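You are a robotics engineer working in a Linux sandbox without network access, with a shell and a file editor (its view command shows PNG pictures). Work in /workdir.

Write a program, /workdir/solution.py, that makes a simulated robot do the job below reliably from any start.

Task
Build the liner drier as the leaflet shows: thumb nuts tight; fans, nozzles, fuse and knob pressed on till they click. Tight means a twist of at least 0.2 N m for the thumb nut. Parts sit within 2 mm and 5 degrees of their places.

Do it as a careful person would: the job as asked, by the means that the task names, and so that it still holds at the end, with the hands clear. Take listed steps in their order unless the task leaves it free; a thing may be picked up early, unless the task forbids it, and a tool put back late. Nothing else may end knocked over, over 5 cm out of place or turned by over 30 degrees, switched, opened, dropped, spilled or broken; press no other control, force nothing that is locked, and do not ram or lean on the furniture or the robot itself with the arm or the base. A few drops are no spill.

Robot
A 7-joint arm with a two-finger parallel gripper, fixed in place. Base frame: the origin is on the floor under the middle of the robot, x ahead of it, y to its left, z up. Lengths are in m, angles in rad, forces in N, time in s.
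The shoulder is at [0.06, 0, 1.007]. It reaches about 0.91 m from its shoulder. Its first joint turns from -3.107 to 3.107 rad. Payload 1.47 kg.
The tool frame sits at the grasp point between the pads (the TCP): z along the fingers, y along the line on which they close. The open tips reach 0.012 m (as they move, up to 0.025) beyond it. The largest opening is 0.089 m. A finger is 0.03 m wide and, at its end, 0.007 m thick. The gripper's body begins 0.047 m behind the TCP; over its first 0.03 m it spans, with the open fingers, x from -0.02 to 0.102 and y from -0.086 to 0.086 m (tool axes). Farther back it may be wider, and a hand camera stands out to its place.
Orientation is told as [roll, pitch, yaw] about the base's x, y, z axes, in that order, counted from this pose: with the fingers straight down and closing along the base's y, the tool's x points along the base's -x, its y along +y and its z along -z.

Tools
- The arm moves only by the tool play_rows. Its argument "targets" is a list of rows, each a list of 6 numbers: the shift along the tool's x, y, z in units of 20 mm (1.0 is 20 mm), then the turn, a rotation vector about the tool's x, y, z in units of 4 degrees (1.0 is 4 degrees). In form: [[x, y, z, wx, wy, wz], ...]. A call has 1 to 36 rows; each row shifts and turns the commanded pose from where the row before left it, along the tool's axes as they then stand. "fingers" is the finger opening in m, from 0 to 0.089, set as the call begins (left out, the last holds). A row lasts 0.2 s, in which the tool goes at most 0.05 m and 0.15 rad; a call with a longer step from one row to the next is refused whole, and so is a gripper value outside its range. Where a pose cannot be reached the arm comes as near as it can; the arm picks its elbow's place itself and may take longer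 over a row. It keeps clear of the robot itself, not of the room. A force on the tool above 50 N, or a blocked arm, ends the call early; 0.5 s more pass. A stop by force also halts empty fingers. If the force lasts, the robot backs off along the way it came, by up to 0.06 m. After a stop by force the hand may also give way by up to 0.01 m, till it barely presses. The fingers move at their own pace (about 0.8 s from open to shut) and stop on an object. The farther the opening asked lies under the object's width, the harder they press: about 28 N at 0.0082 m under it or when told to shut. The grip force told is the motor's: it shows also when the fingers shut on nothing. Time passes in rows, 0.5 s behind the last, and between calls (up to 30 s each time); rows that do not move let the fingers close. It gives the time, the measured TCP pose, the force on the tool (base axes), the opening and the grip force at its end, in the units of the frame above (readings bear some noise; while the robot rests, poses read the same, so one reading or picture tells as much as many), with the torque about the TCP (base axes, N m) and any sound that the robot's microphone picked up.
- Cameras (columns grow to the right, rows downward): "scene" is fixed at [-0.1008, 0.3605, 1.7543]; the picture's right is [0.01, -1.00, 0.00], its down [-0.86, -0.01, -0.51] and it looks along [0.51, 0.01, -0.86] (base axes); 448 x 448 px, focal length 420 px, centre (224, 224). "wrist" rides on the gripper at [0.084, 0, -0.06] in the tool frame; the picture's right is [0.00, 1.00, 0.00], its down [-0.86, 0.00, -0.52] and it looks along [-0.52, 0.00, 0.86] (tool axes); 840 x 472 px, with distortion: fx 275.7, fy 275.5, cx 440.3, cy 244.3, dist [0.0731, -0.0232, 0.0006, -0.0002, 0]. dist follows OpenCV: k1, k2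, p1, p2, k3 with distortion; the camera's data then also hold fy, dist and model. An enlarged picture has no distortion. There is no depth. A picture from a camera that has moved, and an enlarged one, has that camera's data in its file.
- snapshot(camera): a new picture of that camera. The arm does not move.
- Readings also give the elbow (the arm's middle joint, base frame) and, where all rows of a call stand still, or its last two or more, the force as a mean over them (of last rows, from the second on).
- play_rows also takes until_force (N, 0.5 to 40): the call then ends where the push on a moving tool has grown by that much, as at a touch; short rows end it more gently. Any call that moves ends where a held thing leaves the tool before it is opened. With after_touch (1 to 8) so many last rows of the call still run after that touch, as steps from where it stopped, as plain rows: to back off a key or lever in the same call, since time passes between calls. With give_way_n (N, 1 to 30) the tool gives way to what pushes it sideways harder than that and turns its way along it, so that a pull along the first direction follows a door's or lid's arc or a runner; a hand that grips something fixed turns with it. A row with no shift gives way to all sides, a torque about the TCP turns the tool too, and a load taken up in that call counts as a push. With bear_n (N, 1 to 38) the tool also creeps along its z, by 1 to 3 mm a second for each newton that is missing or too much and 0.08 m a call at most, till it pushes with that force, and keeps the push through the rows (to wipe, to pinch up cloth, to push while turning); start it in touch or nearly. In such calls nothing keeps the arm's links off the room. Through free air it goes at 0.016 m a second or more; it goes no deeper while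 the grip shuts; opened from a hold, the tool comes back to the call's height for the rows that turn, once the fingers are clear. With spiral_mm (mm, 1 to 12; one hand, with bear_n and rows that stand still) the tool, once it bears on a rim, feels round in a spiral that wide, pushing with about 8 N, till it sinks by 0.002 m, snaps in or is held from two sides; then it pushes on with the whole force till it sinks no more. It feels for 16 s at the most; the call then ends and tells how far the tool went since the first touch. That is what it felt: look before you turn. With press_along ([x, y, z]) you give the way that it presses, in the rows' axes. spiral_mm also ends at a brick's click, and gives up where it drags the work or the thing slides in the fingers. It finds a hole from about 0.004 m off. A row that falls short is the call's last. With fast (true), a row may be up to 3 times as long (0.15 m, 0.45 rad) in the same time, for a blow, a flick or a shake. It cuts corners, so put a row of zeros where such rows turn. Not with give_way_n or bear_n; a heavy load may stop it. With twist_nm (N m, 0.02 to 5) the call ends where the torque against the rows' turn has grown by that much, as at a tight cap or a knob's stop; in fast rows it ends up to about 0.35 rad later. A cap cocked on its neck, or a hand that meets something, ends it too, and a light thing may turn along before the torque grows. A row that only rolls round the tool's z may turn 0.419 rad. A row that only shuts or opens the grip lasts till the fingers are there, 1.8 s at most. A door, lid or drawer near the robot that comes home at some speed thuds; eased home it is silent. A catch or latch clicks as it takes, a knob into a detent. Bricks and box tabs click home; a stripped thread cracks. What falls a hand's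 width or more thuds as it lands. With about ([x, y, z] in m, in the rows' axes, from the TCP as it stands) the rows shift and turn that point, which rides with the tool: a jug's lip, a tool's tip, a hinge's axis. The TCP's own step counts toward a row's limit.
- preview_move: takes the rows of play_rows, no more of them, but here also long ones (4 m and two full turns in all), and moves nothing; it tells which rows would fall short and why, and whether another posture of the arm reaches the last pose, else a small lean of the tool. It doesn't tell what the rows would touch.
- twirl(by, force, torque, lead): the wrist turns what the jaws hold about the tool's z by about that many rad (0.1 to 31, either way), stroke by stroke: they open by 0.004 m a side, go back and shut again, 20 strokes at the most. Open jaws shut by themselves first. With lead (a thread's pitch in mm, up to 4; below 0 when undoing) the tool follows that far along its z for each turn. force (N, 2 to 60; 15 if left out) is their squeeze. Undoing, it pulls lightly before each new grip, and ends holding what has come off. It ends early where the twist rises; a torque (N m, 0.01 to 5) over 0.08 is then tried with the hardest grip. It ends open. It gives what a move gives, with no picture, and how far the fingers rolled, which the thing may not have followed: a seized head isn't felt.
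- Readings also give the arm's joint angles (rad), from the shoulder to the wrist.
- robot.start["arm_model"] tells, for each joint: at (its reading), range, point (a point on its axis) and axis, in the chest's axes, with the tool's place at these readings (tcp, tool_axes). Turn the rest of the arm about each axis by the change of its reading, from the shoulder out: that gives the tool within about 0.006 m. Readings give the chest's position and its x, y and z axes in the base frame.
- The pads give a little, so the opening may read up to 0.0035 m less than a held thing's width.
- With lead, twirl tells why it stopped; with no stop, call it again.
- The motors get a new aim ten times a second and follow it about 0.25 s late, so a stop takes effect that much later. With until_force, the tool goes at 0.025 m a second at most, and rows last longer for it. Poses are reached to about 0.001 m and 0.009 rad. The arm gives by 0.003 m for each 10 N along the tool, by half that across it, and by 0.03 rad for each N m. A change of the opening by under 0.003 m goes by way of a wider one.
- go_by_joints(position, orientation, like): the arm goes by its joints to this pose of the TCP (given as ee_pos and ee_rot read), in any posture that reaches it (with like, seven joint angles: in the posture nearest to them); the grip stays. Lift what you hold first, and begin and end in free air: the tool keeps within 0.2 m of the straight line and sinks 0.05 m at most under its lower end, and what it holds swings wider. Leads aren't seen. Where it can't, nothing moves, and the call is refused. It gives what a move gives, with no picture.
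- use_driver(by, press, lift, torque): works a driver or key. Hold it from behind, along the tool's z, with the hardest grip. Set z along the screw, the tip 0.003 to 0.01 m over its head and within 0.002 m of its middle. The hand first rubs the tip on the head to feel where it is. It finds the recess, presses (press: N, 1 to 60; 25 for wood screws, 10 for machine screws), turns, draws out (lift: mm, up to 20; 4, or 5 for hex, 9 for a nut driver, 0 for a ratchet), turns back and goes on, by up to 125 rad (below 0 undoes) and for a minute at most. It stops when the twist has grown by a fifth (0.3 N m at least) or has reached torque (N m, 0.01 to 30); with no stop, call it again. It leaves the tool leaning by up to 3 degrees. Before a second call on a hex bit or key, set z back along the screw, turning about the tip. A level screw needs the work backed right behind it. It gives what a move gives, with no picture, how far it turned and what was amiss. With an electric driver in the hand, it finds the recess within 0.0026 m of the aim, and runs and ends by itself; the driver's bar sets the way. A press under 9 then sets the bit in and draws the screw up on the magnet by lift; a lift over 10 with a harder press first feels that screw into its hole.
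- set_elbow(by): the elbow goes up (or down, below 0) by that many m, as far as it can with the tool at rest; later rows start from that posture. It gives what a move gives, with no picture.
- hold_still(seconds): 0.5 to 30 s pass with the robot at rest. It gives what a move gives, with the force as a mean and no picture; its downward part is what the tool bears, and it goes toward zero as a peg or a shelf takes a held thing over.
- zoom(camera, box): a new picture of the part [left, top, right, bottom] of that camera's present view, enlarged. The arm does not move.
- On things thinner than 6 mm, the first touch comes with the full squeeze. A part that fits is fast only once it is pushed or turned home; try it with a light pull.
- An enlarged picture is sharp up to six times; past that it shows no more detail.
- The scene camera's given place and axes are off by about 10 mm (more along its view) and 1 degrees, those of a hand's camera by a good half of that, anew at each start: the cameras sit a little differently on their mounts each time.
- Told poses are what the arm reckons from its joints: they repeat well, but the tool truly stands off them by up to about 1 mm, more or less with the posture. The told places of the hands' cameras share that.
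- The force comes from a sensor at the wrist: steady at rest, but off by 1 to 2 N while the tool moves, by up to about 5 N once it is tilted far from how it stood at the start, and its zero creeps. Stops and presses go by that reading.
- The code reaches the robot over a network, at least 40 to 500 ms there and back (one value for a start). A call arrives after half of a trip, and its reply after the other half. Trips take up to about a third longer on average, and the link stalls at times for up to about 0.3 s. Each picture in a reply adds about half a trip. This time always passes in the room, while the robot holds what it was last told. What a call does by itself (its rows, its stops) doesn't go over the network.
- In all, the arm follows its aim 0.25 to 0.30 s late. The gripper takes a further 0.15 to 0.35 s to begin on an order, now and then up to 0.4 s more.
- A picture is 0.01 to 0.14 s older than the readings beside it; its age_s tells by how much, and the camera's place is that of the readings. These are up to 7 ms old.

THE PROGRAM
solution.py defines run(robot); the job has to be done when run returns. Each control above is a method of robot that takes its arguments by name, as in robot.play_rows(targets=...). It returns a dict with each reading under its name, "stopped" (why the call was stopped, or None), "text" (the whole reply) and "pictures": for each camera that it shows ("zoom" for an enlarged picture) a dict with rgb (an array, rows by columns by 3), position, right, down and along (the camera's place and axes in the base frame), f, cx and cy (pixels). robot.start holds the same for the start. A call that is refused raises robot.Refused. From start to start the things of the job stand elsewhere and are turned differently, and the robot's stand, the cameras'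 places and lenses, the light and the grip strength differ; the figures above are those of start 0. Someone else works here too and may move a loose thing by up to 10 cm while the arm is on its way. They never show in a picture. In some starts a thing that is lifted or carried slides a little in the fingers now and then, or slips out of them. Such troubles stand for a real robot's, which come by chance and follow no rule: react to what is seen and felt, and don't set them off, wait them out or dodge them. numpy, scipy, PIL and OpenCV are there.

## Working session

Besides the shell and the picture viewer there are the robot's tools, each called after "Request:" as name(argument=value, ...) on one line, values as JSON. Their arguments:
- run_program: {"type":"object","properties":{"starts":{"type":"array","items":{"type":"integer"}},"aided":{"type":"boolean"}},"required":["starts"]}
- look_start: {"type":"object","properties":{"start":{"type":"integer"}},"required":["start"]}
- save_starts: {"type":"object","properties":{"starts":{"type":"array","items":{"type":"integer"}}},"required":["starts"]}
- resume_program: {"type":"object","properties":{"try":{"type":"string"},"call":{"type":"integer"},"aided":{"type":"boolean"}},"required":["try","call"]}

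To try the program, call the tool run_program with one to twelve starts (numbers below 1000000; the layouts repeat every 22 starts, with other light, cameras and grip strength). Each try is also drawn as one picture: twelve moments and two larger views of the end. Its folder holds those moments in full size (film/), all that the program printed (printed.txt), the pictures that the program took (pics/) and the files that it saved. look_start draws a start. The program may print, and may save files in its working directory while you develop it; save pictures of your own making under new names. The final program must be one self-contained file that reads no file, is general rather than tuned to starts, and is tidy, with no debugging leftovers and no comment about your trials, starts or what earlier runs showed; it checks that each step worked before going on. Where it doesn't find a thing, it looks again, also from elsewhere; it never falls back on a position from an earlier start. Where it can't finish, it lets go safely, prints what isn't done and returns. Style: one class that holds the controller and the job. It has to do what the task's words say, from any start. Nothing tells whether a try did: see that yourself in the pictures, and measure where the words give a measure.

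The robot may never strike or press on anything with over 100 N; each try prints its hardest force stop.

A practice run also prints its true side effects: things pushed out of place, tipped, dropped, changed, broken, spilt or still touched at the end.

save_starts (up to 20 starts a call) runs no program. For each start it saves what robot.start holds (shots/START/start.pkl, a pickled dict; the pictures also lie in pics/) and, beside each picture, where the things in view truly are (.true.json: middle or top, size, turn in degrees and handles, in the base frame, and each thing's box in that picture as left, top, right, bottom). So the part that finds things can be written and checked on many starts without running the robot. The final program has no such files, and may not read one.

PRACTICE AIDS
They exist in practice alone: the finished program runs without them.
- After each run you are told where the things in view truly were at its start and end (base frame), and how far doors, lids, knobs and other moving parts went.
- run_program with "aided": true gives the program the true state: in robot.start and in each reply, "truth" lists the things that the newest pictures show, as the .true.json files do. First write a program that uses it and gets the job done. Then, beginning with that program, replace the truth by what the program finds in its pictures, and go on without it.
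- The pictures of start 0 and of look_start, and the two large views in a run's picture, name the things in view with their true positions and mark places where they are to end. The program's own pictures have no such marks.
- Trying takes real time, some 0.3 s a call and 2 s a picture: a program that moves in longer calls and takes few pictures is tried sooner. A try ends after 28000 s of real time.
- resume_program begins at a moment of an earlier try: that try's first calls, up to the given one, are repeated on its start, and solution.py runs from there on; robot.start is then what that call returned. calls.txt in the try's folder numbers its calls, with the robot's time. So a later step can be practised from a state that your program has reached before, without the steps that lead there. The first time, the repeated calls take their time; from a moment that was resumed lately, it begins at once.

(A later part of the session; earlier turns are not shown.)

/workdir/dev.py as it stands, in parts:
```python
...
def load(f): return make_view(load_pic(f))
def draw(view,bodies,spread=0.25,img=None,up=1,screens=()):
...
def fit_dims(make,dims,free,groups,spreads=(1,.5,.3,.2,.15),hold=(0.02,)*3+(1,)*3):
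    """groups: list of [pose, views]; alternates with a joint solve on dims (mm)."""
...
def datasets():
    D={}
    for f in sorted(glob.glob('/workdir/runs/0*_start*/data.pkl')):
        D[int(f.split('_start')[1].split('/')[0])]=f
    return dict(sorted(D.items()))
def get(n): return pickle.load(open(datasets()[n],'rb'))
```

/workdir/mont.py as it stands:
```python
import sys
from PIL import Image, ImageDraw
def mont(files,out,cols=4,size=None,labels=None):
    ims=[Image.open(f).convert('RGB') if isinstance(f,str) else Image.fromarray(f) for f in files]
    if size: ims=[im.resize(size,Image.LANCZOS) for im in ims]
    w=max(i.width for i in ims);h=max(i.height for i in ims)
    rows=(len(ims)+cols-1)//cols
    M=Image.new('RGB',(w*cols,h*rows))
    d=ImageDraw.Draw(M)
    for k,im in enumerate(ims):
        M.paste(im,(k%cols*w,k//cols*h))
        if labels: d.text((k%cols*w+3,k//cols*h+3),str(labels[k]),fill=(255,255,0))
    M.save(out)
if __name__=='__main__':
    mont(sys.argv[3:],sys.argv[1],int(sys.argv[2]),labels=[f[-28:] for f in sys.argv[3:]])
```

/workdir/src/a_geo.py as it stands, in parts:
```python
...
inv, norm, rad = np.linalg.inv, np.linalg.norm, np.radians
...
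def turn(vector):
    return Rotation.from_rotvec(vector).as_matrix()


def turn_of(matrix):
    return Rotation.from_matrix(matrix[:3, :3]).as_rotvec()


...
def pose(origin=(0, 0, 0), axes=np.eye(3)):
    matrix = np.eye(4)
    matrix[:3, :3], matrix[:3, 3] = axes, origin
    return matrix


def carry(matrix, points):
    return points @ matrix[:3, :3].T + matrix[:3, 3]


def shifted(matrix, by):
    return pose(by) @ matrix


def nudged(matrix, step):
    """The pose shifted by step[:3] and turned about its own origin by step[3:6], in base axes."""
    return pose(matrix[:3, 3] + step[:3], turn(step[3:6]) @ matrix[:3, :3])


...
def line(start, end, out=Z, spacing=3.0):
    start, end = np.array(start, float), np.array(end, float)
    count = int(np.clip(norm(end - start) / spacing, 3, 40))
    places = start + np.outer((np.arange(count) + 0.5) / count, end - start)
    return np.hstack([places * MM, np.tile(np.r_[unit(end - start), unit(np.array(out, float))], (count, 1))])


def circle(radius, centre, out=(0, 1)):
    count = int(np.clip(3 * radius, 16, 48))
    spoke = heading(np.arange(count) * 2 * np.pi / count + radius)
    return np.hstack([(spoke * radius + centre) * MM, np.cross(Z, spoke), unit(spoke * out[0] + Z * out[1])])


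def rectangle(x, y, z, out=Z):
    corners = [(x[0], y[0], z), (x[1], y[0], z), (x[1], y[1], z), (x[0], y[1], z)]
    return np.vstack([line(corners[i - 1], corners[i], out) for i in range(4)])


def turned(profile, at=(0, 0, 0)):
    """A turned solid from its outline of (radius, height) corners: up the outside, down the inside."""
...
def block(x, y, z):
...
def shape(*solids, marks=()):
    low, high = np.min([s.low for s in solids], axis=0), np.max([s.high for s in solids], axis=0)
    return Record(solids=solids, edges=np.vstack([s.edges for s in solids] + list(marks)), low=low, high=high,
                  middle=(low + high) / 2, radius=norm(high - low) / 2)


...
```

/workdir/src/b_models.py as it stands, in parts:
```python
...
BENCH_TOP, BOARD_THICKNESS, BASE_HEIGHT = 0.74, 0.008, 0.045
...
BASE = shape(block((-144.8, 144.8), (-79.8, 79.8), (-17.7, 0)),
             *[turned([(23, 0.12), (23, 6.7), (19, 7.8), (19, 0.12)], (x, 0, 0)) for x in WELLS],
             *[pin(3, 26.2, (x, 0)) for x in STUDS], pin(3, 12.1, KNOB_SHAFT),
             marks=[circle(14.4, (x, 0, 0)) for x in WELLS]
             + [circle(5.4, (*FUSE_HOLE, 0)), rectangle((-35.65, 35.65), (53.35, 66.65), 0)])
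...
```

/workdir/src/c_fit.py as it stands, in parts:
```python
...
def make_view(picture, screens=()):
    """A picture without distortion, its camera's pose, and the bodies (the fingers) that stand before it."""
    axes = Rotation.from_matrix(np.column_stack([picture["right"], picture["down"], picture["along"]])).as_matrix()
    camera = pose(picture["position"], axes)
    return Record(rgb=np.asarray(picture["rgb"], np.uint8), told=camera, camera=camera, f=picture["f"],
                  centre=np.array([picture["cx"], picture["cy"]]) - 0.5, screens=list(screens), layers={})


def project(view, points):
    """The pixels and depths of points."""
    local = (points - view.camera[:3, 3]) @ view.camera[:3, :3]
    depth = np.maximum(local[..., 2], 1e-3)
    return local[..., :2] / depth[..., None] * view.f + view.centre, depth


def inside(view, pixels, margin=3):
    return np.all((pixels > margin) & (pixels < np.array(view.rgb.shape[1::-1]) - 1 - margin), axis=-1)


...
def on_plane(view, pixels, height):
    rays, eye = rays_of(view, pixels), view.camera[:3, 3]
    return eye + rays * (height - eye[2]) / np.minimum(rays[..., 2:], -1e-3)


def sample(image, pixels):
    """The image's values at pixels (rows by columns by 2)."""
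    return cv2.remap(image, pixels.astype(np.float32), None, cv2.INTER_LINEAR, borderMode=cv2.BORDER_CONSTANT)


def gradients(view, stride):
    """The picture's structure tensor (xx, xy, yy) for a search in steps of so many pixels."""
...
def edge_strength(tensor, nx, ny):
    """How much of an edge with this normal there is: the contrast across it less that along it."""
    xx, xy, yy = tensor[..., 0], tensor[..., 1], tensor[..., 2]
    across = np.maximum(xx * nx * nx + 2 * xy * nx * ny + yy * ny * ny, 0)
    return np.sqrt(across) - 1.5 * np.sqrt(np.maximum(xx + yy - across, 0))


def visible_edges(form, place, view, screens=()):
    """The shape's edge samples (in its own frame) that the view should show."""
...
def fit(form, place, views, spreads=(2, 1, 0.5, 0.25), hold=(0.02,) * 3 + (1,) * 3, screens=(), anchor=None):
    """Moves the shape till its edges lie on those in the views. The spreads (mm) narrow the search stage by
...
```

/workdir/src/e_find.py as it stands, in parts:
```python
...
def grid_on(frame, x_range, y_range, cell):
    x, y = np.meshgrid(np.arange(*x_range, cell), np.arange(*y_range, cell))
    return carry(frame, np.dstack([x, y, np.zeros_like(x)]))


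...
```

View /workdir/v/a.png

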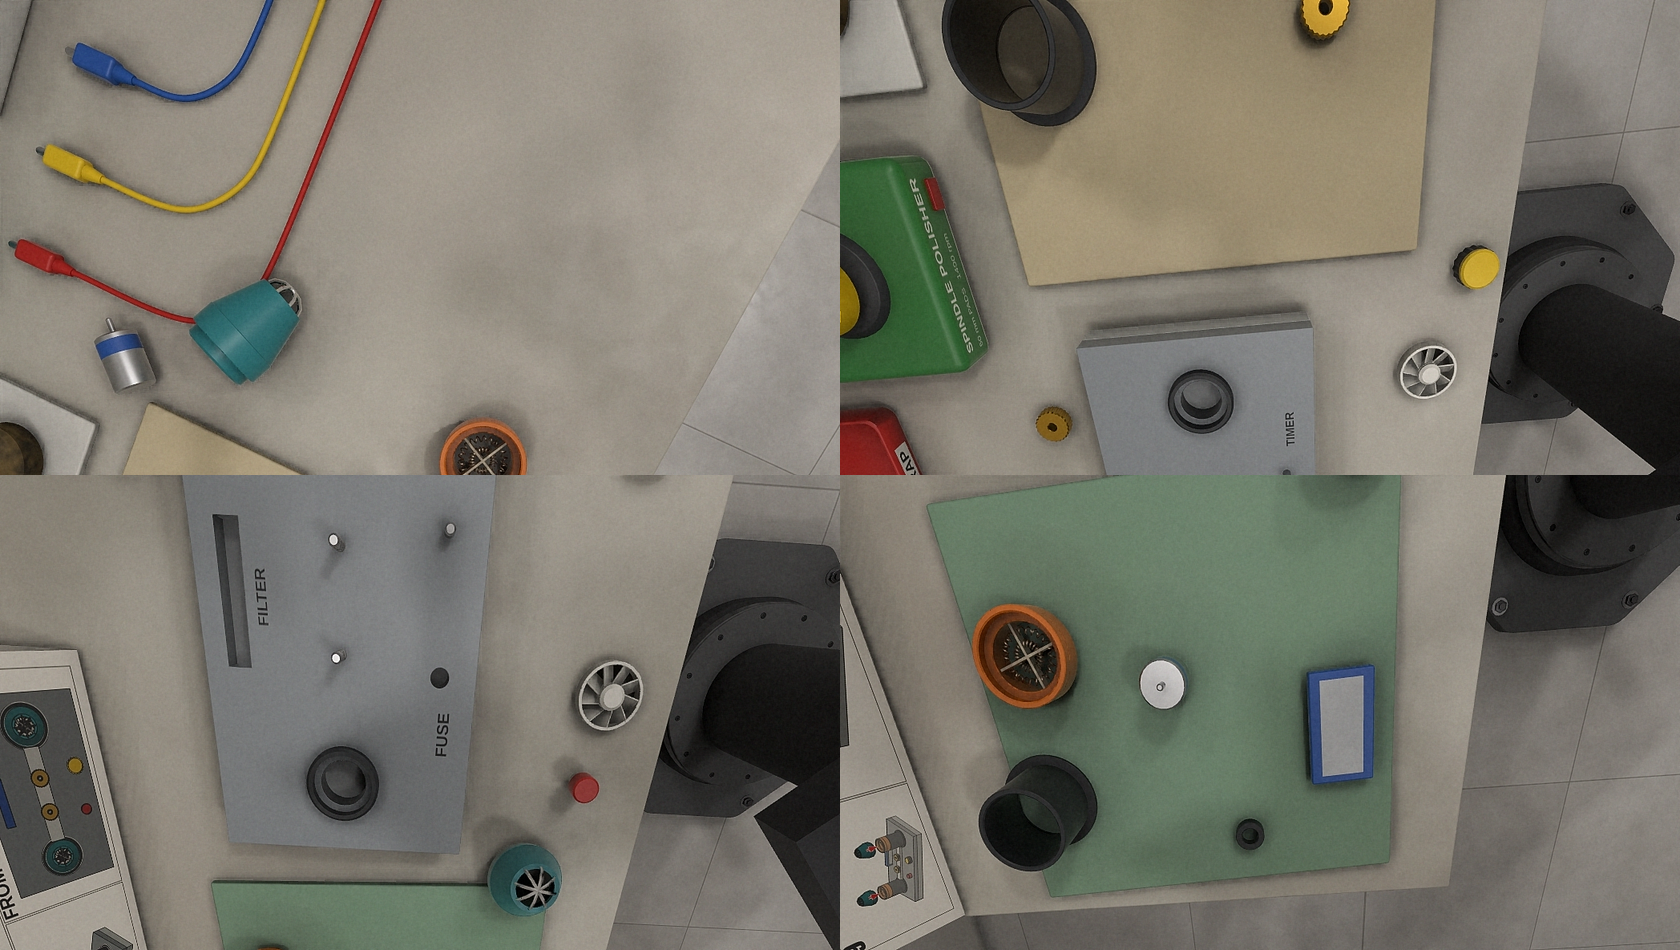

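```bash
cd /workdir && cat >> src/e_find.py <<'EOF'
def level_edges(views, frame, x_range, y_range, cell):
    """The views' edges as they would lie in the frame's plane: one layer for each of twelve directions."""
    grid = grid_on(frame, x_range, y_range, cell / 2)
    angles = np.arange(12) * np.pi / 12
    total, count = np.zeros((12, *grid[::2, ::2].shape[:2]), np.float32), np.zeros(grid[::2, ::2].shape[:2], np.float32)
    for view in views:
        pixels = project(view, grid)[0]
        shown = inside(view, pixels, 8)
        if shown[::2, ::2].any():
            x, y, wide, high = cv2.boundingRect(shown[::2, ::2].astype(np.uint8))
            fine, coarse = np.s_[2 * y:2 * (y + high), 2 * x:2 * (x + wide)], np.s_[y:y + high, x:x + wide]
            tensor = gradients(Record(rgb=sample(view.rgb, pixels[fine]), layers={}), 1)
            for layer, angle in zip(total, angles):
                strength = np.maximum(edge_strength(tensor, np.float32(np.cos(angle)), np.float32(np.sin(angle))), 0)
                worth = strength ** 2 / (strength ** 2 + 0.03 ** 2) * shown[fine]
                layer[coarse] += cv2.dilate(worth, np.ones((3, 3)))[::2, ::2]
            count += shown[::2, ::2]
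    return total / np.maximum(count, 1)


def level_guesses(views, frame, x_range, y_range, edges, yaws, most, cell=0.002):
    """The likeliest poses on the frame's plane of a shape with these edges, which all lie at one height."""
    layers = level_edges(views, shifted(frame, Z * edges[:, 2].mean()), x_range, y_range, cell)
    pad, (high, wide) = int(norm(edges[:, :2], axis=1).max() / cell) + 2, layers.shape[1:]
    layers = np.pad(layers, ((0, 0), (pad, pad), (pad, pad)))
    scores = np.zeros((len(yaws), high, wide), np.float32)
    for score, yaw in zip(scores, yaws):
        cells = np.rint(edges[:, :3] @ turn(Z * yaw).T / cell).astype(int) + pad
        ways = np.rint((np.arctan2(edges[:, 4], edges[:, 3]) + yaw) / np.pi * 12 + 6).astype(int) % 12
        for (x, y, _), way in zip(cells, ways):
            score += layers[way, y:y + high, x:x + wide]
    best = scores.max(axis=0) / len(edges)
    rows, columns = np.nonzero((best == cv2.dilate(best, np.ones((13, 13)))) & (best > 0.2))
    order = np.argsort(-best[rows, columns])[:most]
    return [frame @ pose([x_range[0] + x * cell, y_range[0] + y * cell, 0], turn(Z * yaws[scores[:, y, x].argmax()]))
            for y, x in zip(rows[order], columns[order])]


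def showing(views, place, most):
    """The views that show this place, those with it nearest to their middle first."""
    offsets = [np.abs(project(view, place[:3, 3])[0] / view.rgb.shape[1::-1] - 0.5).max() for view in views]
    return [views[i] for i in np.argsort(offsets)[:most] if offsets[i] < 0.5]


def find_base(views, bench):
    top = rectangle((-145, 145), (-80, 80), 0)[::2]
    guesses = level_guesses(views, shifted(bench, Z * BASE_HEIGHT), (-0.5, 0.5), (-0.3, 0.3), top, rad(np.arange(0, 180, 2)), 3, 0.004)
    fits = [fit(BASE, place @ pose(axes=turn(Z * flip)), [view], (6, 3, 1.5, 0.8, 0.5))
            for place in guesses for flip in (0, np.pi) for view in showing(views, place, 1)]
    return max(fits, key=lambda result: result.share, default=None)


def camera_error(views, base):
    """How the hand camera truly sits against where it is told to be, and the base's pose: the two that make
    all the views of the base agree."""
    fits = [fit(BASE, base, [view], (6, 3, 1.5, 0.8, 0.4, 0.25)) for view in views]
    seen = [(view.told, inv(view.camera) @ result.pose) for view, result in zip(views, fits) if result.share > 0.45]

    def misfit(x):
        error, place = nudged(np.eye(4), x[:6]), nudged(base, x[6:])
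        places = [told @ error @ local for told, local in seen]
        return np.concatenate([np.r_[(p - place)[:3, 3] / 0.0004, turn_of(p @ inv(place)) / 0.002] for p in places] + [x[:6] / 0.02])

    solution = least_squares(misfit, np.zeros(12), loss="soft_l1", x_scale=1e-3)
    return Record(error=nudged(np.eye(4), solution.x[:6]), base=nudged(base, solution.x[6:]), views=len(seen), fun=solution.fun, shares=[f.share for f in fits])


EOF
cat > t5.py <<'EOF'
from dev import *
out={}
for n in datasets():
    d=get(n); t=time.time()
    r=find_base(d['views'],d['bench']); t1=time.time()-t
    near=[v for v in d['views'] if np.abs(project(v, r.pose[:3, 3])[0] / v.rgb.shape[1::-1] - 0.5).max()<0.4]
    c=camera_error(d['cal']+near,r.pose)
    B=c.base; f=c.fun[:-6].reshape(-1,6)
    print(n,'%.1fs'%t1,'%.2f'%r.share,((r.pose-d['base'])[:3,3]*1000).round(1),'cal',c.views,np.round(c.shares,2),(c.error[:3,3]*1000).round(1),'B',((B-d['base'])[:3,3]*1000).round(1),np.degrees(turn_of(B@inv(d['base']))).round(2),'res',(f[:,:3].std()*.4).round(2),(f[:,3:].std()*2).round(2))
    out[n]=(c.error,B)
pickle.dump(out,open('v/cal.pkl','wb'))
EOF
python3 t5.py
```

```text
0 0.5s 0.73 [ -7.3   0.9 -16.7] cal 5 [0.34 0.76 0.76 0.73 0.7  0.73] [ -1.3   0.9 -17.3] B [ 0.1 -0.5 -0.5] [-0.05  0.01 -0.35] res 0.13 1.05
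1 0.4s 0.75 [-2.6 -2.7  4.1] cal 5 [0.72 0.75 0.7  0.64 0.71] [ 1.4 -0.8  2.7] B [-0.2 -0.5  1.2] [-0.06  0.09 -0.07] res 0.18 0.93
2 0.5s 0.74 [ 4.  -9.7  1.6] cal 5 [0.13 0.72 0.76 0.72 0.76 0.7 ] [-2.4  6.8  5.6] B [-0.9 -1.2  0.2] [-0.07  0.19  0.19] res 0.13 0.78
3 0.4s 0.75 [ 4.3 -5.1  3. ] cal 4 [0.66 0.72 0.46 0.44 0.71] [ 0.1 -6.7 -1.8] B [ 0.6 -0.5  1.5] [-0.58 -0.38  0.35] res 0.9 4.78
4 0.4s 0.70 [ 1.   9.3 -5. ] cal 5 [0.36 0.73 0.72 0.7  0.67 0.74] [ 7.  -2.1 -7.2] B [ 0.5  0.5 -0.1] [-0.08  0.06 -0.12] res 0.14 1.25
5 0.5s 0.78 [ 4.4  6.1 -4.7] cal 6 [0.72 0.74 0.73 0.7  0.7  0.75] [ 7.5 -0.4 -7. ] B [0.4 0.7 1.2] [ 0.09  0.07 -0.14] res 0.23 1.37
6 0.4s 0.70 [0.9 0.9 1.5] cal 6 [0.69 0.74 0.7  0.68 0.66 0.71] [ 2.8 -3.9  0.2] B [ 0.4 -0.9 -0. ] [-0.13  0.07  0.02] res 0.15 0.91
7 0.4s 0.73 [ 6.3  1.9 -1.2] cal 4 [0.69 0.73 0.24 0.64 0.69] [-5.1 -4.5 -4. ] B [0.3 1.  0.3] [ 0.02 -0.08 -0.19] res 0.18 0.61
8 0.5s 0.70 [-5.5 -4.5 -1.8] cal 6 [0.67 0.7  0.69 0.65 0.7  0.67] [ 2.9  1.5 -2.8] B [-0.3  0.1  1.3] [-0.12  0.04  0.5 ] res 0.11 0.82
10 0.4s 0.77 [ 6.6 -6.6  8.1] cal 6 [0.62 0.77 0.72 0.74 0.73 0.74] [-0.1 -0.4 11.1] B [ 0.4  0.1 -0.4] [ 0.   -0.04  0.01] res 0.19 0.98
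11 0.4s 0.66 [-5.9  0.8  6.5] cal 6 [0.71 0.67 0.71 0.64 0.63 0.66] [ 5.8 -4.4  4.4] B [ 1.9 -0.2  1.8] [ 0.19 -0.16  0.22] res 0.19 0.81
15 0.5s 0.78 [-2.1 -4.4  2.1] cal 5 [0.72 0.78 0.74 0.74 0.75] [ 3.7 -2.2  1.3] B [-0.7 -0.1 -0.7] [ 0.06  0.23 -0.32] res 0.46 1.33
16 0.4s 0.74 [ 5.7 -5.  -3.6] cal 4 [0.7  0.73 0.39 0.24 0.71 0.71] [ 1.5 -4.3 -4.4] B [ 1.7  0.7 -2.2] [ 0.04 -0.15  0.04] res 0.08 0.66
19 0.5s 0.72 [1.1 1.6 2.2] cal 5 [0.7  0.74 0.71 0.67 0.69] [ 1.  -0.1  1.2] B [0.8 0.4 1.2] [-0.07 -0.05  0.03] res 0.06 0.73
```

```bash
cd /workdir && python3 - <<'EOF'
import re
s=open('src/e_find.py').read()
i=s.index('def camera_error')
s=s[:i]+'''def camera_error(views, base):
    """How the hand camera truly sits against where it is told to be, and the base's pose: the two that make
    all the views of the base agree. Also gives the number of views that do."""
    def misfit(x):
        place = nudged(base, x[6:])
        gaps = [(p[:3, 3] - place[:3, 3], turn_of(p @ inv(place)))
                for p in (told @ nudged(error, x[:6]) @ local for told, local in seen)]
        level = (place[2, 3] - BENCH_TOP - BASE_HEIGHT) / 0.001
        return np.r_[(np.array(gaps).reshape(-1, 2, 3) / [[0.0004], [0.002]]).ravel(), x[:6] / 0.02, level]

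    error = np.eye(4)
    for spreads in ((8, 4, 2, 1, 0.5), (4, 2, 1, 0.5), (1, 0.5, 0.25)):
        fits = [fit(BASE, base, [view], spreads) for view in views]
        seen = [(view.told, inv(view.camera) @ result.pose) for view, result in zip(views, fits) if result.share > 0.52]
        step = least_squares(misfit, np.zeros(12), loss="soft_l1", x_scale=1e-3).x
        error, base = nudged(error, step[:6]), nudged(base, step[6:])
        for view in views:
            view.camera = view.told @ error
    return Record(error=error, base=base, views=len(seen), fun=misfit(np.zeros(12)), shares=[f.share for f in fits])


'''
open('src/e_find.py','w').write(s)
EOF
sed -i 's/c.fun\[:-6\]/c.fun[:-7]/' t5.py; time python3 t5.py
```

```text
0 0.6s 0.73 [ -7.3   0.9 -16.7] cal 6 [0.72 0.76 0.76 0.73 0.7  0.73] [ -1.4   1.2 -17.7] B [ 0.1 -0.6  0. ] [-0.08 -0.01 -0.31] res 0.15 1.06
1 0.5s 0.75 [-2.6 -2.7  4.1] cal 5 [0.72 0.75 0.7  0.64 0.71] [ 1.5 -1.1  3.3] B [-0.2 -0.5  0.5] [-0.05  0.09 -0.13] res 0.19 0.96
2 0.5s 0.74 [ 4.  -9.7  1.6] cal 6 [0.77 0.73 0.76 0.72 0.76 0.7 ] [-2.4  6.7  5.8] B [-0.8 -1.3  0.1] [-0.09  0.16  0.22] res 0.14 0.77
3 0.5s 0.75 [ 4.3 -5.1  3. ] cal 5 [0.66 0.72 0.69 0.64 0.71] [ 0.2 -5.2 -0.1] B [ 0.6 -0.3  0.1] [-0.03 -0.02 -0.21] res 0.11 0.48
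4 0.5s 0.70 [ 1.   9.3 -5. ] cal 6 [0.7  0.73 0.72 0.7  0.67 0.74] [ 7.1 -1.9 -7.4] B [0.4 0.4 0.2] [-0.08  0.06 -0.15] res 0.15 1.12
5 0.5s 0.78 [ 4.4  6.1 -4.7] cal 6 [0.72 0.74 0.73 0.7  0.7  0.75] [ 7.5 -0.8 -6.3] B [0.5 0.8 0.5] [ 0.09  0.07 -0.13] res 0.23 1.38
6 0.5s 0.70 [0.9 0.9 1.5] cal 6 [0.69 0.74 0.7  0.68 0.66 0.71] [ 2.7 -3.9  0.2] B [ 0.4 -0.9 -0. ] [-0.13  0.07  0.04] res 0.15 0.9
7 0.5s 0.73 [ 6.3  1.9 -1.2] cal 5 [0.69 0.73 0.71 0.64 0.69] [-4.9 -4.5 -3.8] B [0.3 1.1 0.1] [ 0.05 -0.04 -0.31] res 0.17 0.71
8 0.6s 0.70 [-5.5 -4.5 -1.8] cal 6 [0.67 0.7  0.69 0.65 0.7  0.67] [ 2.9  1.1 -2.2] B [-0.3  0.1  0.6] [-0.12  0.03  0.48] res 0.13 0.84
10 0.5s 0.77 [ 6.6 -6.6  8.1] cal 6 [0.74 0.76 0.72 0.74 0.73 0.74] [ 0.  -0.3 10.9] B [ 0.3  0.2 -0.1] [ 0.02 -0.01 -0.05] res 0.11 0.75
11 0.5s 0.66 [-5.9  0.8  6.5] cal 6 [0.71 0.66 0.71 0.64 0.63 0.66] [ 5.8 -4.9  5.3] B [ 2.  -0.2  0.8] [ 0.2  -0.16  0.18] res 0.2 0.84
15 0.5s 0.78 [-2.1 -4.4  2.1] cal 5 [0.72 0.78 0.74 0.74 0.75] [ 3.6 -2.   0.9] B [-0.7 -0.1 -0.2] [ 0.05  0.22 -0.26] res 0.47 1.32
16 0.4s 0.74 [ 5.7 -5.  -3.6] cal 6 [0.7  0.73 0.73 0.73 0.71 0.71] [ 1.3 -3.9 -7.1] B [0.6 1.2 0.4] [ 0.02 -0.11  0.1 ] res 0.16 0.64
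19 0.5s 0.72 [1.1 1.6 2.2] cal 5 [0.7  0.74 0.71 0.67 0.69] [ 1.  -0.4  1.8] B [0.8 0.4 0.6] [-0.07 -0.06  0.03] res 0.09 0.74
real	0m21.202s
user	0m20.935s
sys	0m0.257s
```

```bash
cd /workdir && cat >> dev.py <<'EOF'
def getc(n):
    d=get(n); E,B=pickle.load(open('/workdir/v/cal.pkl','rb'))[n]
    for v in d['views']+d['cal']+[d['fing']]: v.camera=v.told@E
    d['B']=B; d['E']=E
    return d
EOF
cat > t6.py <<'EOF'
from dev import *
def boards(a,b,g): return shape(*[block((k*g-a,k*g+a),(-b,b),(0.12,8)) for k in (-1,1)])
out={}
for n in datasets():
    d=getc(n); V=d['views']
    res=[]
    for k in (-1,1):
        fr=shifted(d['bench'],Z*0.008)
        g=level_guesses(V,fr,(k*0.31-0.25,k*0.31+0.25),(-0.25,0.25),rectangle((-125,125),(-135,135),0)[::2],rad(np.arange(-8,8.1,1)),1,0.004)[0]
        g=shifted(g,-Z*0.008)
        mk=lambda a,b: shape(block((-a,a),(-b,b),(0.12,8)))
        G=[[g,V]]
        import io,contextlib
        with contextlib.redirect_stdout(io.StringIO()):
            D=fit_dims(mk,dict(a=125,b=135),['a','b'],G,spreads=(8,6,4,2,1,.5),hold=(.02,.02,1e-5,1e-4,1e-4,1))
        res.append((G[0][0],D))
    (A,Da),(Bb,Db)=res
    rel=inv(A)@Bb
    print(n,np.round([Da['a'],Da['b'],Db['a'],Db['b']],1),(rel[:3,3]*1000).round(1),np.degrees(turn_of(rel))[2].round(2),np.degrees(turn_of(A))[2].round(2),A[:2,3])
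    out[n]=(A,Bb)
pickle.dump(out,open('v/boards.pkl','wb'))
EOF
time python3 t6.py
```

```text
0 [126.2 134.7 124.7 134.2] [620.2 -15.3   0. ] -2.44 -42.75 [0.2589 0.5628]
1 [124.4 135.5 124.4 134.2] [611.4 -29.5  -0. ] -2.34 -42.66 [0.1324 0.5666]
2 [124.8 135.1 124.4 134.1] [609.8  -0.6  -0. ] -0.02 -45.0 [0.2008 0.4905]
3 [125.  135.1 124.6 134. ] [611.2   0.7  -0. ] -0.01 -45.08 [0.2009 0.5633]
4 [124.1 135.2 125.7 134.1] [611.1  52.4  -0. ] 2.78 -47.12 [0.1847 0.5515]
5 [125.  134.8 124.4 134.3] [610.7  -0.2   0. ] -0.09 -45.05 [0.2016 0.6342]
6 [124.2 135.  124.5 134. ] [607.9 -28.2  -0. ] -2.07 -42.88 [0.2066 0.4929]
7 [126.  135.  124.3 134. ] [613.   38.5   0. ] 3.71 -48.78 [0.2356 0.6033]
8 [124.4 135.4 124.5 134.2] [609.5  -1.7   0. ] -0.12 -44.91 [0.2722 0.421 ]
10 [126.1 134.9 124.2 134. ] [612.   0.   0.] -0.08 -44.98 [0.3063 0.5278]
11 [124.2 135.4 126.1 134.2] [596.8  -1.2  -0. ] -0.82 -89.41 [0.5359 0.3427]
15 [124.  134.7 126.2 133.8] [607.9   4.8  -0. ] 0.03 -45.2 [0.3043 0.4548]
16 [124.8 135.  124.5 134.2] [610.5  -1.1   0. ] -0.04 -44.9 [0.3076 0.528 ]
19 [124.6 135.2 124.4 134.1] [614.9 -13.9  -0. ] -0.87 -44.88 [0.2028 0.5618]
real	0m11.064s
user	0m11.008s
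sys	0m0.260s
```

```bash
cd /workdir && cat > t7.py <<'EOF'
from dev import *
BD=pickle.load(open('v/boards.pkl','rb'))
def mosaic(V,fr,xr,yr,cell):
    g=grid_on(fr,xr,yr,cell); best=np.full(g.shape[:2],9.); im=np.zeros(g.shape[:2]+(3,),np.uint8)
    for v in V:
        px=project(v,g)[0]; c=np.abs(px[...,1]/472-.5)+np.where(inside(v,px),0,99)
        m=c<best; im[m]=sample(v.rgb,px)[m]; best[m]=c[m]
    return im[::-1].copy()
if __name__=='__main__':
  ims=[]
  for n in (0,1,4,7,11,15,19,2):
    d=getc(n); fr=BD[n][1]@pose([-0.305,0,0])
    print(n,fr[:2,3],np.degrees(turn_of(fr))[2].round(2))
    im=mosaic(d['views'],fr,(-0.56,0.8),(-0.27,0.4),0.0016)
    for u in np.arange(-0.5,0.8,0.1): cv2.line(im,(int((u+.56)/.0016),0),(int((u+.56)/.0016),999),(0,0,255),1)
    for v in np.arange(-0.2,0.4,0.1): cv2.line(im,(0,int((0.4-v)/.0016)),(999,int((0.4-v)/.0016)),(0,0,255),1)
    cv2.putText(im,str(n),(5,25),0,1,(255,255,0),2)
    ims.append(im)
  Image.fromarray(np.vstack([np.hstack(ims[i:i+2]) for i in range(0,8,2)])).save('v/a.png')
EOF
python3 t7.py
```

```text
0 [0.489 0.347] -45.19
1 [0.3463 0.3462] -45.0
4 [0.4208 0.3526] -44.34
7 [0.4532 0.3836] -45.07
11 [0.5421 0.0509] -90.23
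15 [0.521  0.2431] -45.17
19 [0.4158 0.3365] -45.75
2 [0.416  0.2746] -45.02
```

View /workdir/v/a.png

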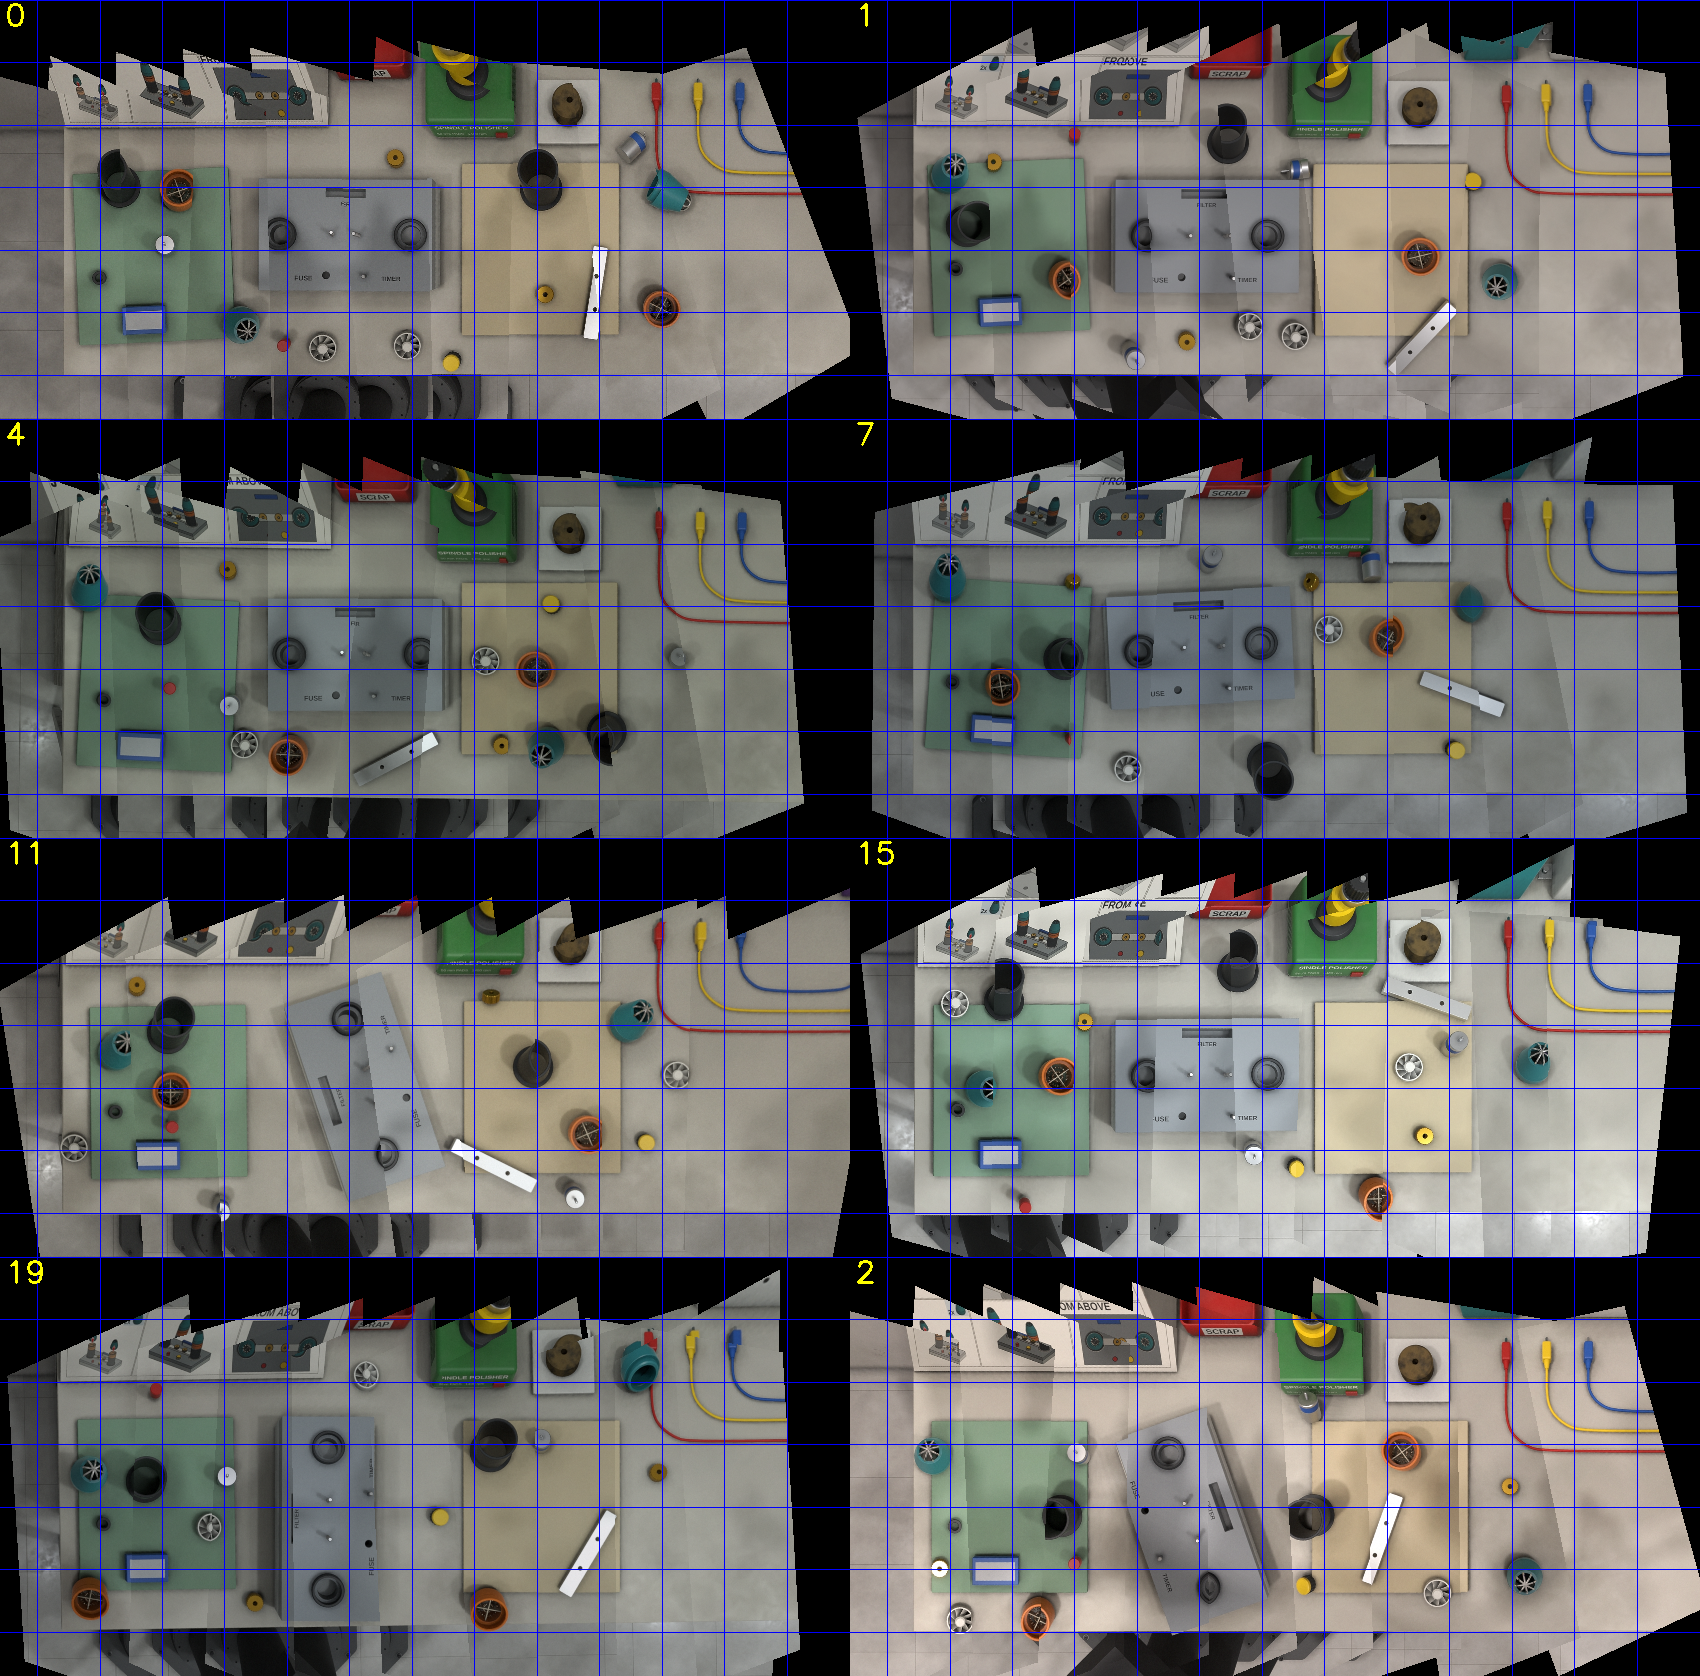

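```bash
cd /workdir && cat > t8.py <<'EOF'
from dev import *
BD=pickle.load(open('v/boards.pkl','rb'))
def bench(px,py,pw,ph,lv,lu0,lu1,lean,lz):
    L=200; dv,dz=L*np.sin(rad(lean)),L*np.cos(rad(lean))
    m=[line((-460,-200,0),(-100,-200,0),spacing=6),line((-100,-200,0),(300,-200,0),spacing=6),line((300,-200,0),(700,-200,0),spacing=6),line((-460,-200,0),(-460,180,0),spacing=6),
       line((lu0,lv,lz),(lu1,lv,lz),spacing=6),line((lu0,lv,lz),(lu0,lv+dv,lz+dz),spacing=4),line((lu1,lv,lz),(lu1,lv+dv,lz+dz),spacing=4)]
    return shape(block((px-pw,px+pw),(py-pw,py+pw),(0.12,ph)),marks=m)
D=dict(px=350,py=220,pw=49,ph=8,lv=200,lu0=-455,lu1=-35,lean=45,lz=2)
ns=(0,1,2,7,15,16,10,6)
G=[]
for n in ns:
    d=getc(n); G.append([BD[n][1]@pose([-0.305,0,0]),d['views']])
D=fit_dims(bench,D,list(D),G,spreads=(8,8,6,6,4,4,2,1),hold=(.02,.02,1e-5,1e-4,1e-4,1))
pickle.dump(({n:g[0] for n,g in zip(ns,G)},D),open('v/bench.pkl','wb'))
for n,g in zip(ns,G): print(n,g[0][:3,3],np.degrees(turn_of(g[0]))[2].round(2))
V=G[1][1]
sc=make_view(get(1)['start']['pictures']['scene'])
ims=[draw(v,[(bench(**D),G[1][0])],1) for v in (V[0],V[3],V[5],V[6],V[8])]+[cv2.resize(draw(sc,[(bench(**D),G[1][0])],1,up=2)[:504],(840,472))]
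Image.fromarray(np.vstack([np.hstack(ims[i:i+2]) for i in (0,2,4)])).save('v/a.png')
EOF
time python3 t8.py
```

```text
{'px': (347.38, 0.12), 'py': (214.49, 0.12), 'pw': (49.59, 0.04), 'ph': (7.11, 0.15), 'lv': (193.65, 0.31), 'lu0': (-455.81, 0.25), 'lu1': (-35.65, 0.2), 'lean': (40.19, 0.64), 'lz': (7.76, 0.57)}
0 [0.49   0.3456 0.74  ] -44.97
1 [0.3476 0.3462 0.74  ] -45.01
2 [0.4169 0.2744 0.74  ] -44.98
7 [0.4549 0.3822 0.74  ] -44.88
15 [0.5227 0.2397 0.74  ] -44.8
16 [0.5243 0.3124 0.74  ] -44.98
10 [0.5245 0.3109 0.74  ] -44.96
6 [0.4181 0.2747 0.74  ] -45.02Traceback (most recent call last):
  File "/workdir/t8.py", line 19, in <module>
    Image.fromarray(np.vstack([np.hstack(ims[i:i+2]) for i in (0,2,4)])).save('v/a.png')
                               ~~~~~~~~~^^^^^^^^^^^^
    return _nx.concatenate(arrs, 1, dtype=dtype, casting=casting)
           ~~~~~~~~~~~~~~~^^^^^^^^^^^^^^^^^^^^^^^^^^^^^^^^^^^^^^^
ValueError: all the input array dimensions except for the concatenation axis must match exactly, but along dimension 0, the array at index 0 has size 475 and the array at index 1 has size 472

real	0m7.289s
user	0m6.717s
sys	0m0.726s
```

View /workdir/v/a.png

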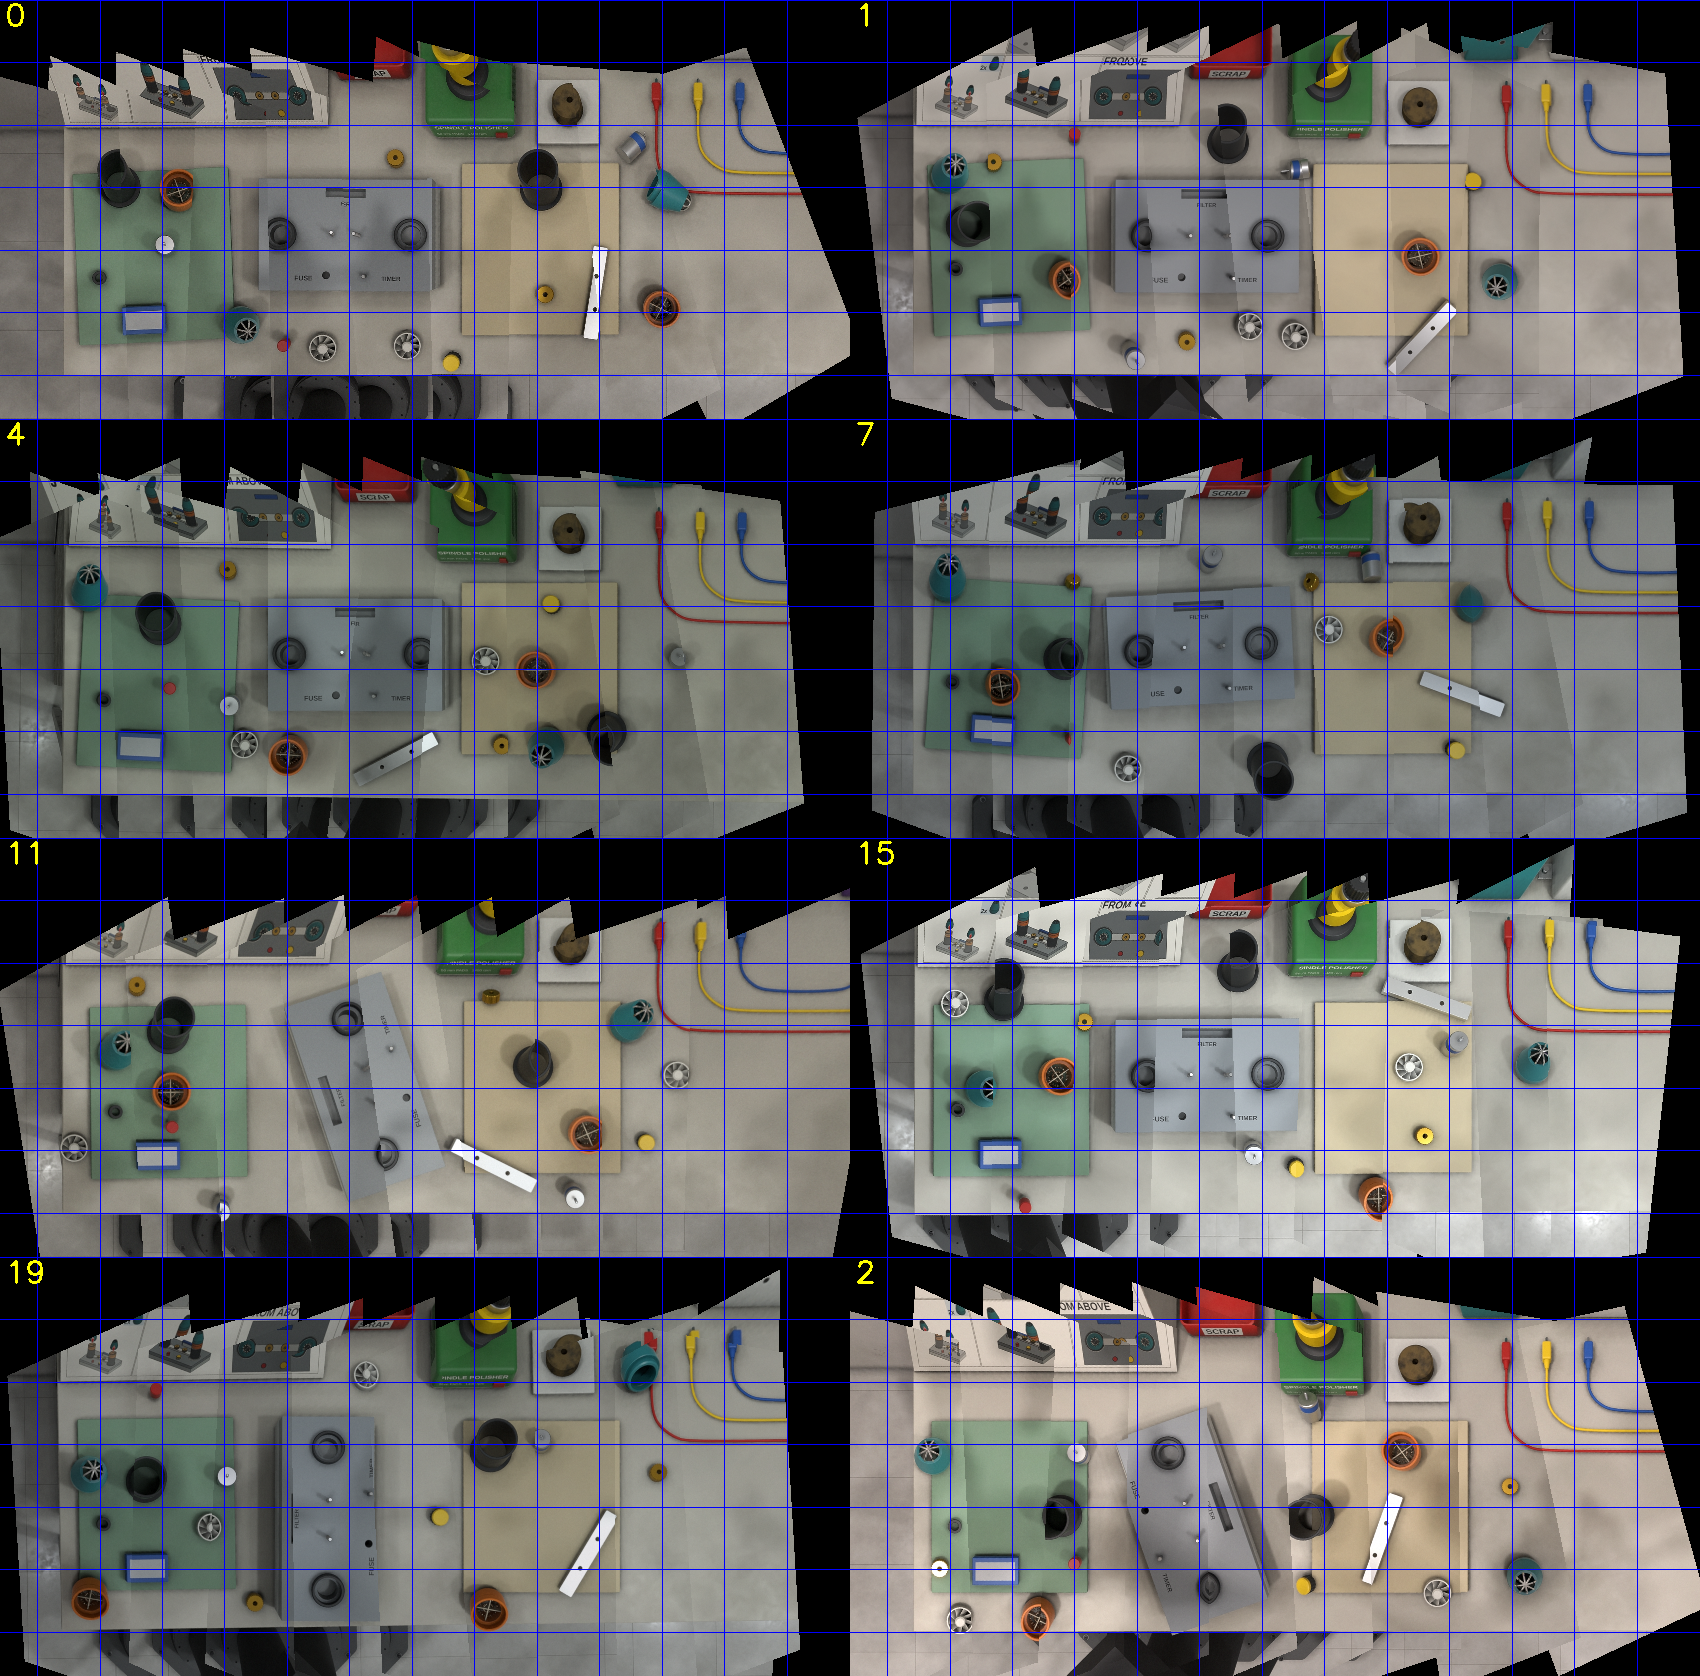

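```bash
cd /workdir && cat >> dev.py <<'EOF'
def tile(ims,cols,w=840,h=472,out='/workdir/v/a.png'):
    ims=[cv2.resize(i,(w,h),interpolation=cv2.INTER_AREA) if i.shape[:2]!=(h,w) else i for i in ims]
    while len(ims)%cols: ims.append(np.zeros_like(ims[0]))
    Image.fromarray(np.vstack([np.hstack(ims[i:i+cols]) for i in range(0,len(ims),cols)])).save(out)
def wire(view,bodies,img=None,up=1,col=(255,0,255)):
    im=view.rgb.copy() if img is None else img
    if up!=1 and img is None: im=cv2.resize(im,None,fx=up,fy=up,interpolation=cv2.INTER_CUBIC)
    for form,place in bodies:
        e=visible_edges(form,place,view)
        for p in (project(view,carry(place,e[:,:3]))[0]+.5)*up-.5: cv2.circle(im,(int(p[0]*16),int(p[1]*16)),14,col,-1,cv2.LINE_AA,4)
    return im
if os.path.exists('/workdir/v/a.png') and 'runs' not in os.getcwd(): os.remove('/workdir/v/a.png')
EOF
cat > t9.py <<'EOF'
from dev import *
FR,D=pickle.load(open('v/bench.pkl','rb'))
print(carry(inv(FR[2]@pose([0,0,0])),np.array([0.728,0.375-0.0707,0.849])))
def leaf(lean,L,lv=193.6,lz=7.8,lu0=-455.8,lu1=-35.6):
    dv,dz=L*np.sin(rad(lean)),L*np.cos(rad(lean))
    return shape(block((298,397),(165,264),(0.12,7)),marks=[line((lu0,lv,lz),(lu1,lv,lz)),line((lu0,lv,lz),(lu0,lv+dv,lz+dz)),line((lu1,lv,lz),(lu1,lv+dv,lz+dz)),line((lu0,lv+dv,lz+dz),(lu1,lv+dv,lz+dz))])
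def pol(u0,u1,v0,v1,h,cu,cv,r0,h0,r1,h1,r2,h2):
    return shape(block((u0,u1),(v0,v1),(0.12,h)),turned([(0,h),(r0,h),(r0,h0),(r1,h0),(r1,h1),(r2,h1),(r2,h2),(0,h2)],(cu,cv,0)))
P=dict(u0=127,u1=257,v0=175,v1=300,h=45,cu=192,cv=238,r0=36,h0=52,r1=25,h1=100,r2=12,h2=115)
tray=shape(block((-20,100),(265,355),(0.12,25)))
ims=[]
for n,idx in ((2,(2,3,4,5)),(15,(2,3,4,5))):
    d=getc(n); V=d['views']
    V=sorted(V,key=lambda v:carry(inv(FR[n]),on_plane(v,v.centre,0.74))[0])
    B=[(leaf(40,300),FR[n]),(pol(**P),FR[n]),(tray,FR[n])]
    if n==2:
        sc=make_view(d['start']['pictures']['scene']); ims.append(wire(sc,B,up=2)[:504]); ims.append(wire(V[3],B)); ims.append(wire(V[4],B)); ims.append(wire(V[6],B))
    else: ims.append(wire(V[5],B)); ims.append(wire(V[7],B))
tile(ims,2)
EOF
python3 t9.py
```

```text
[0.1989 0.2411 0.109 ]
```

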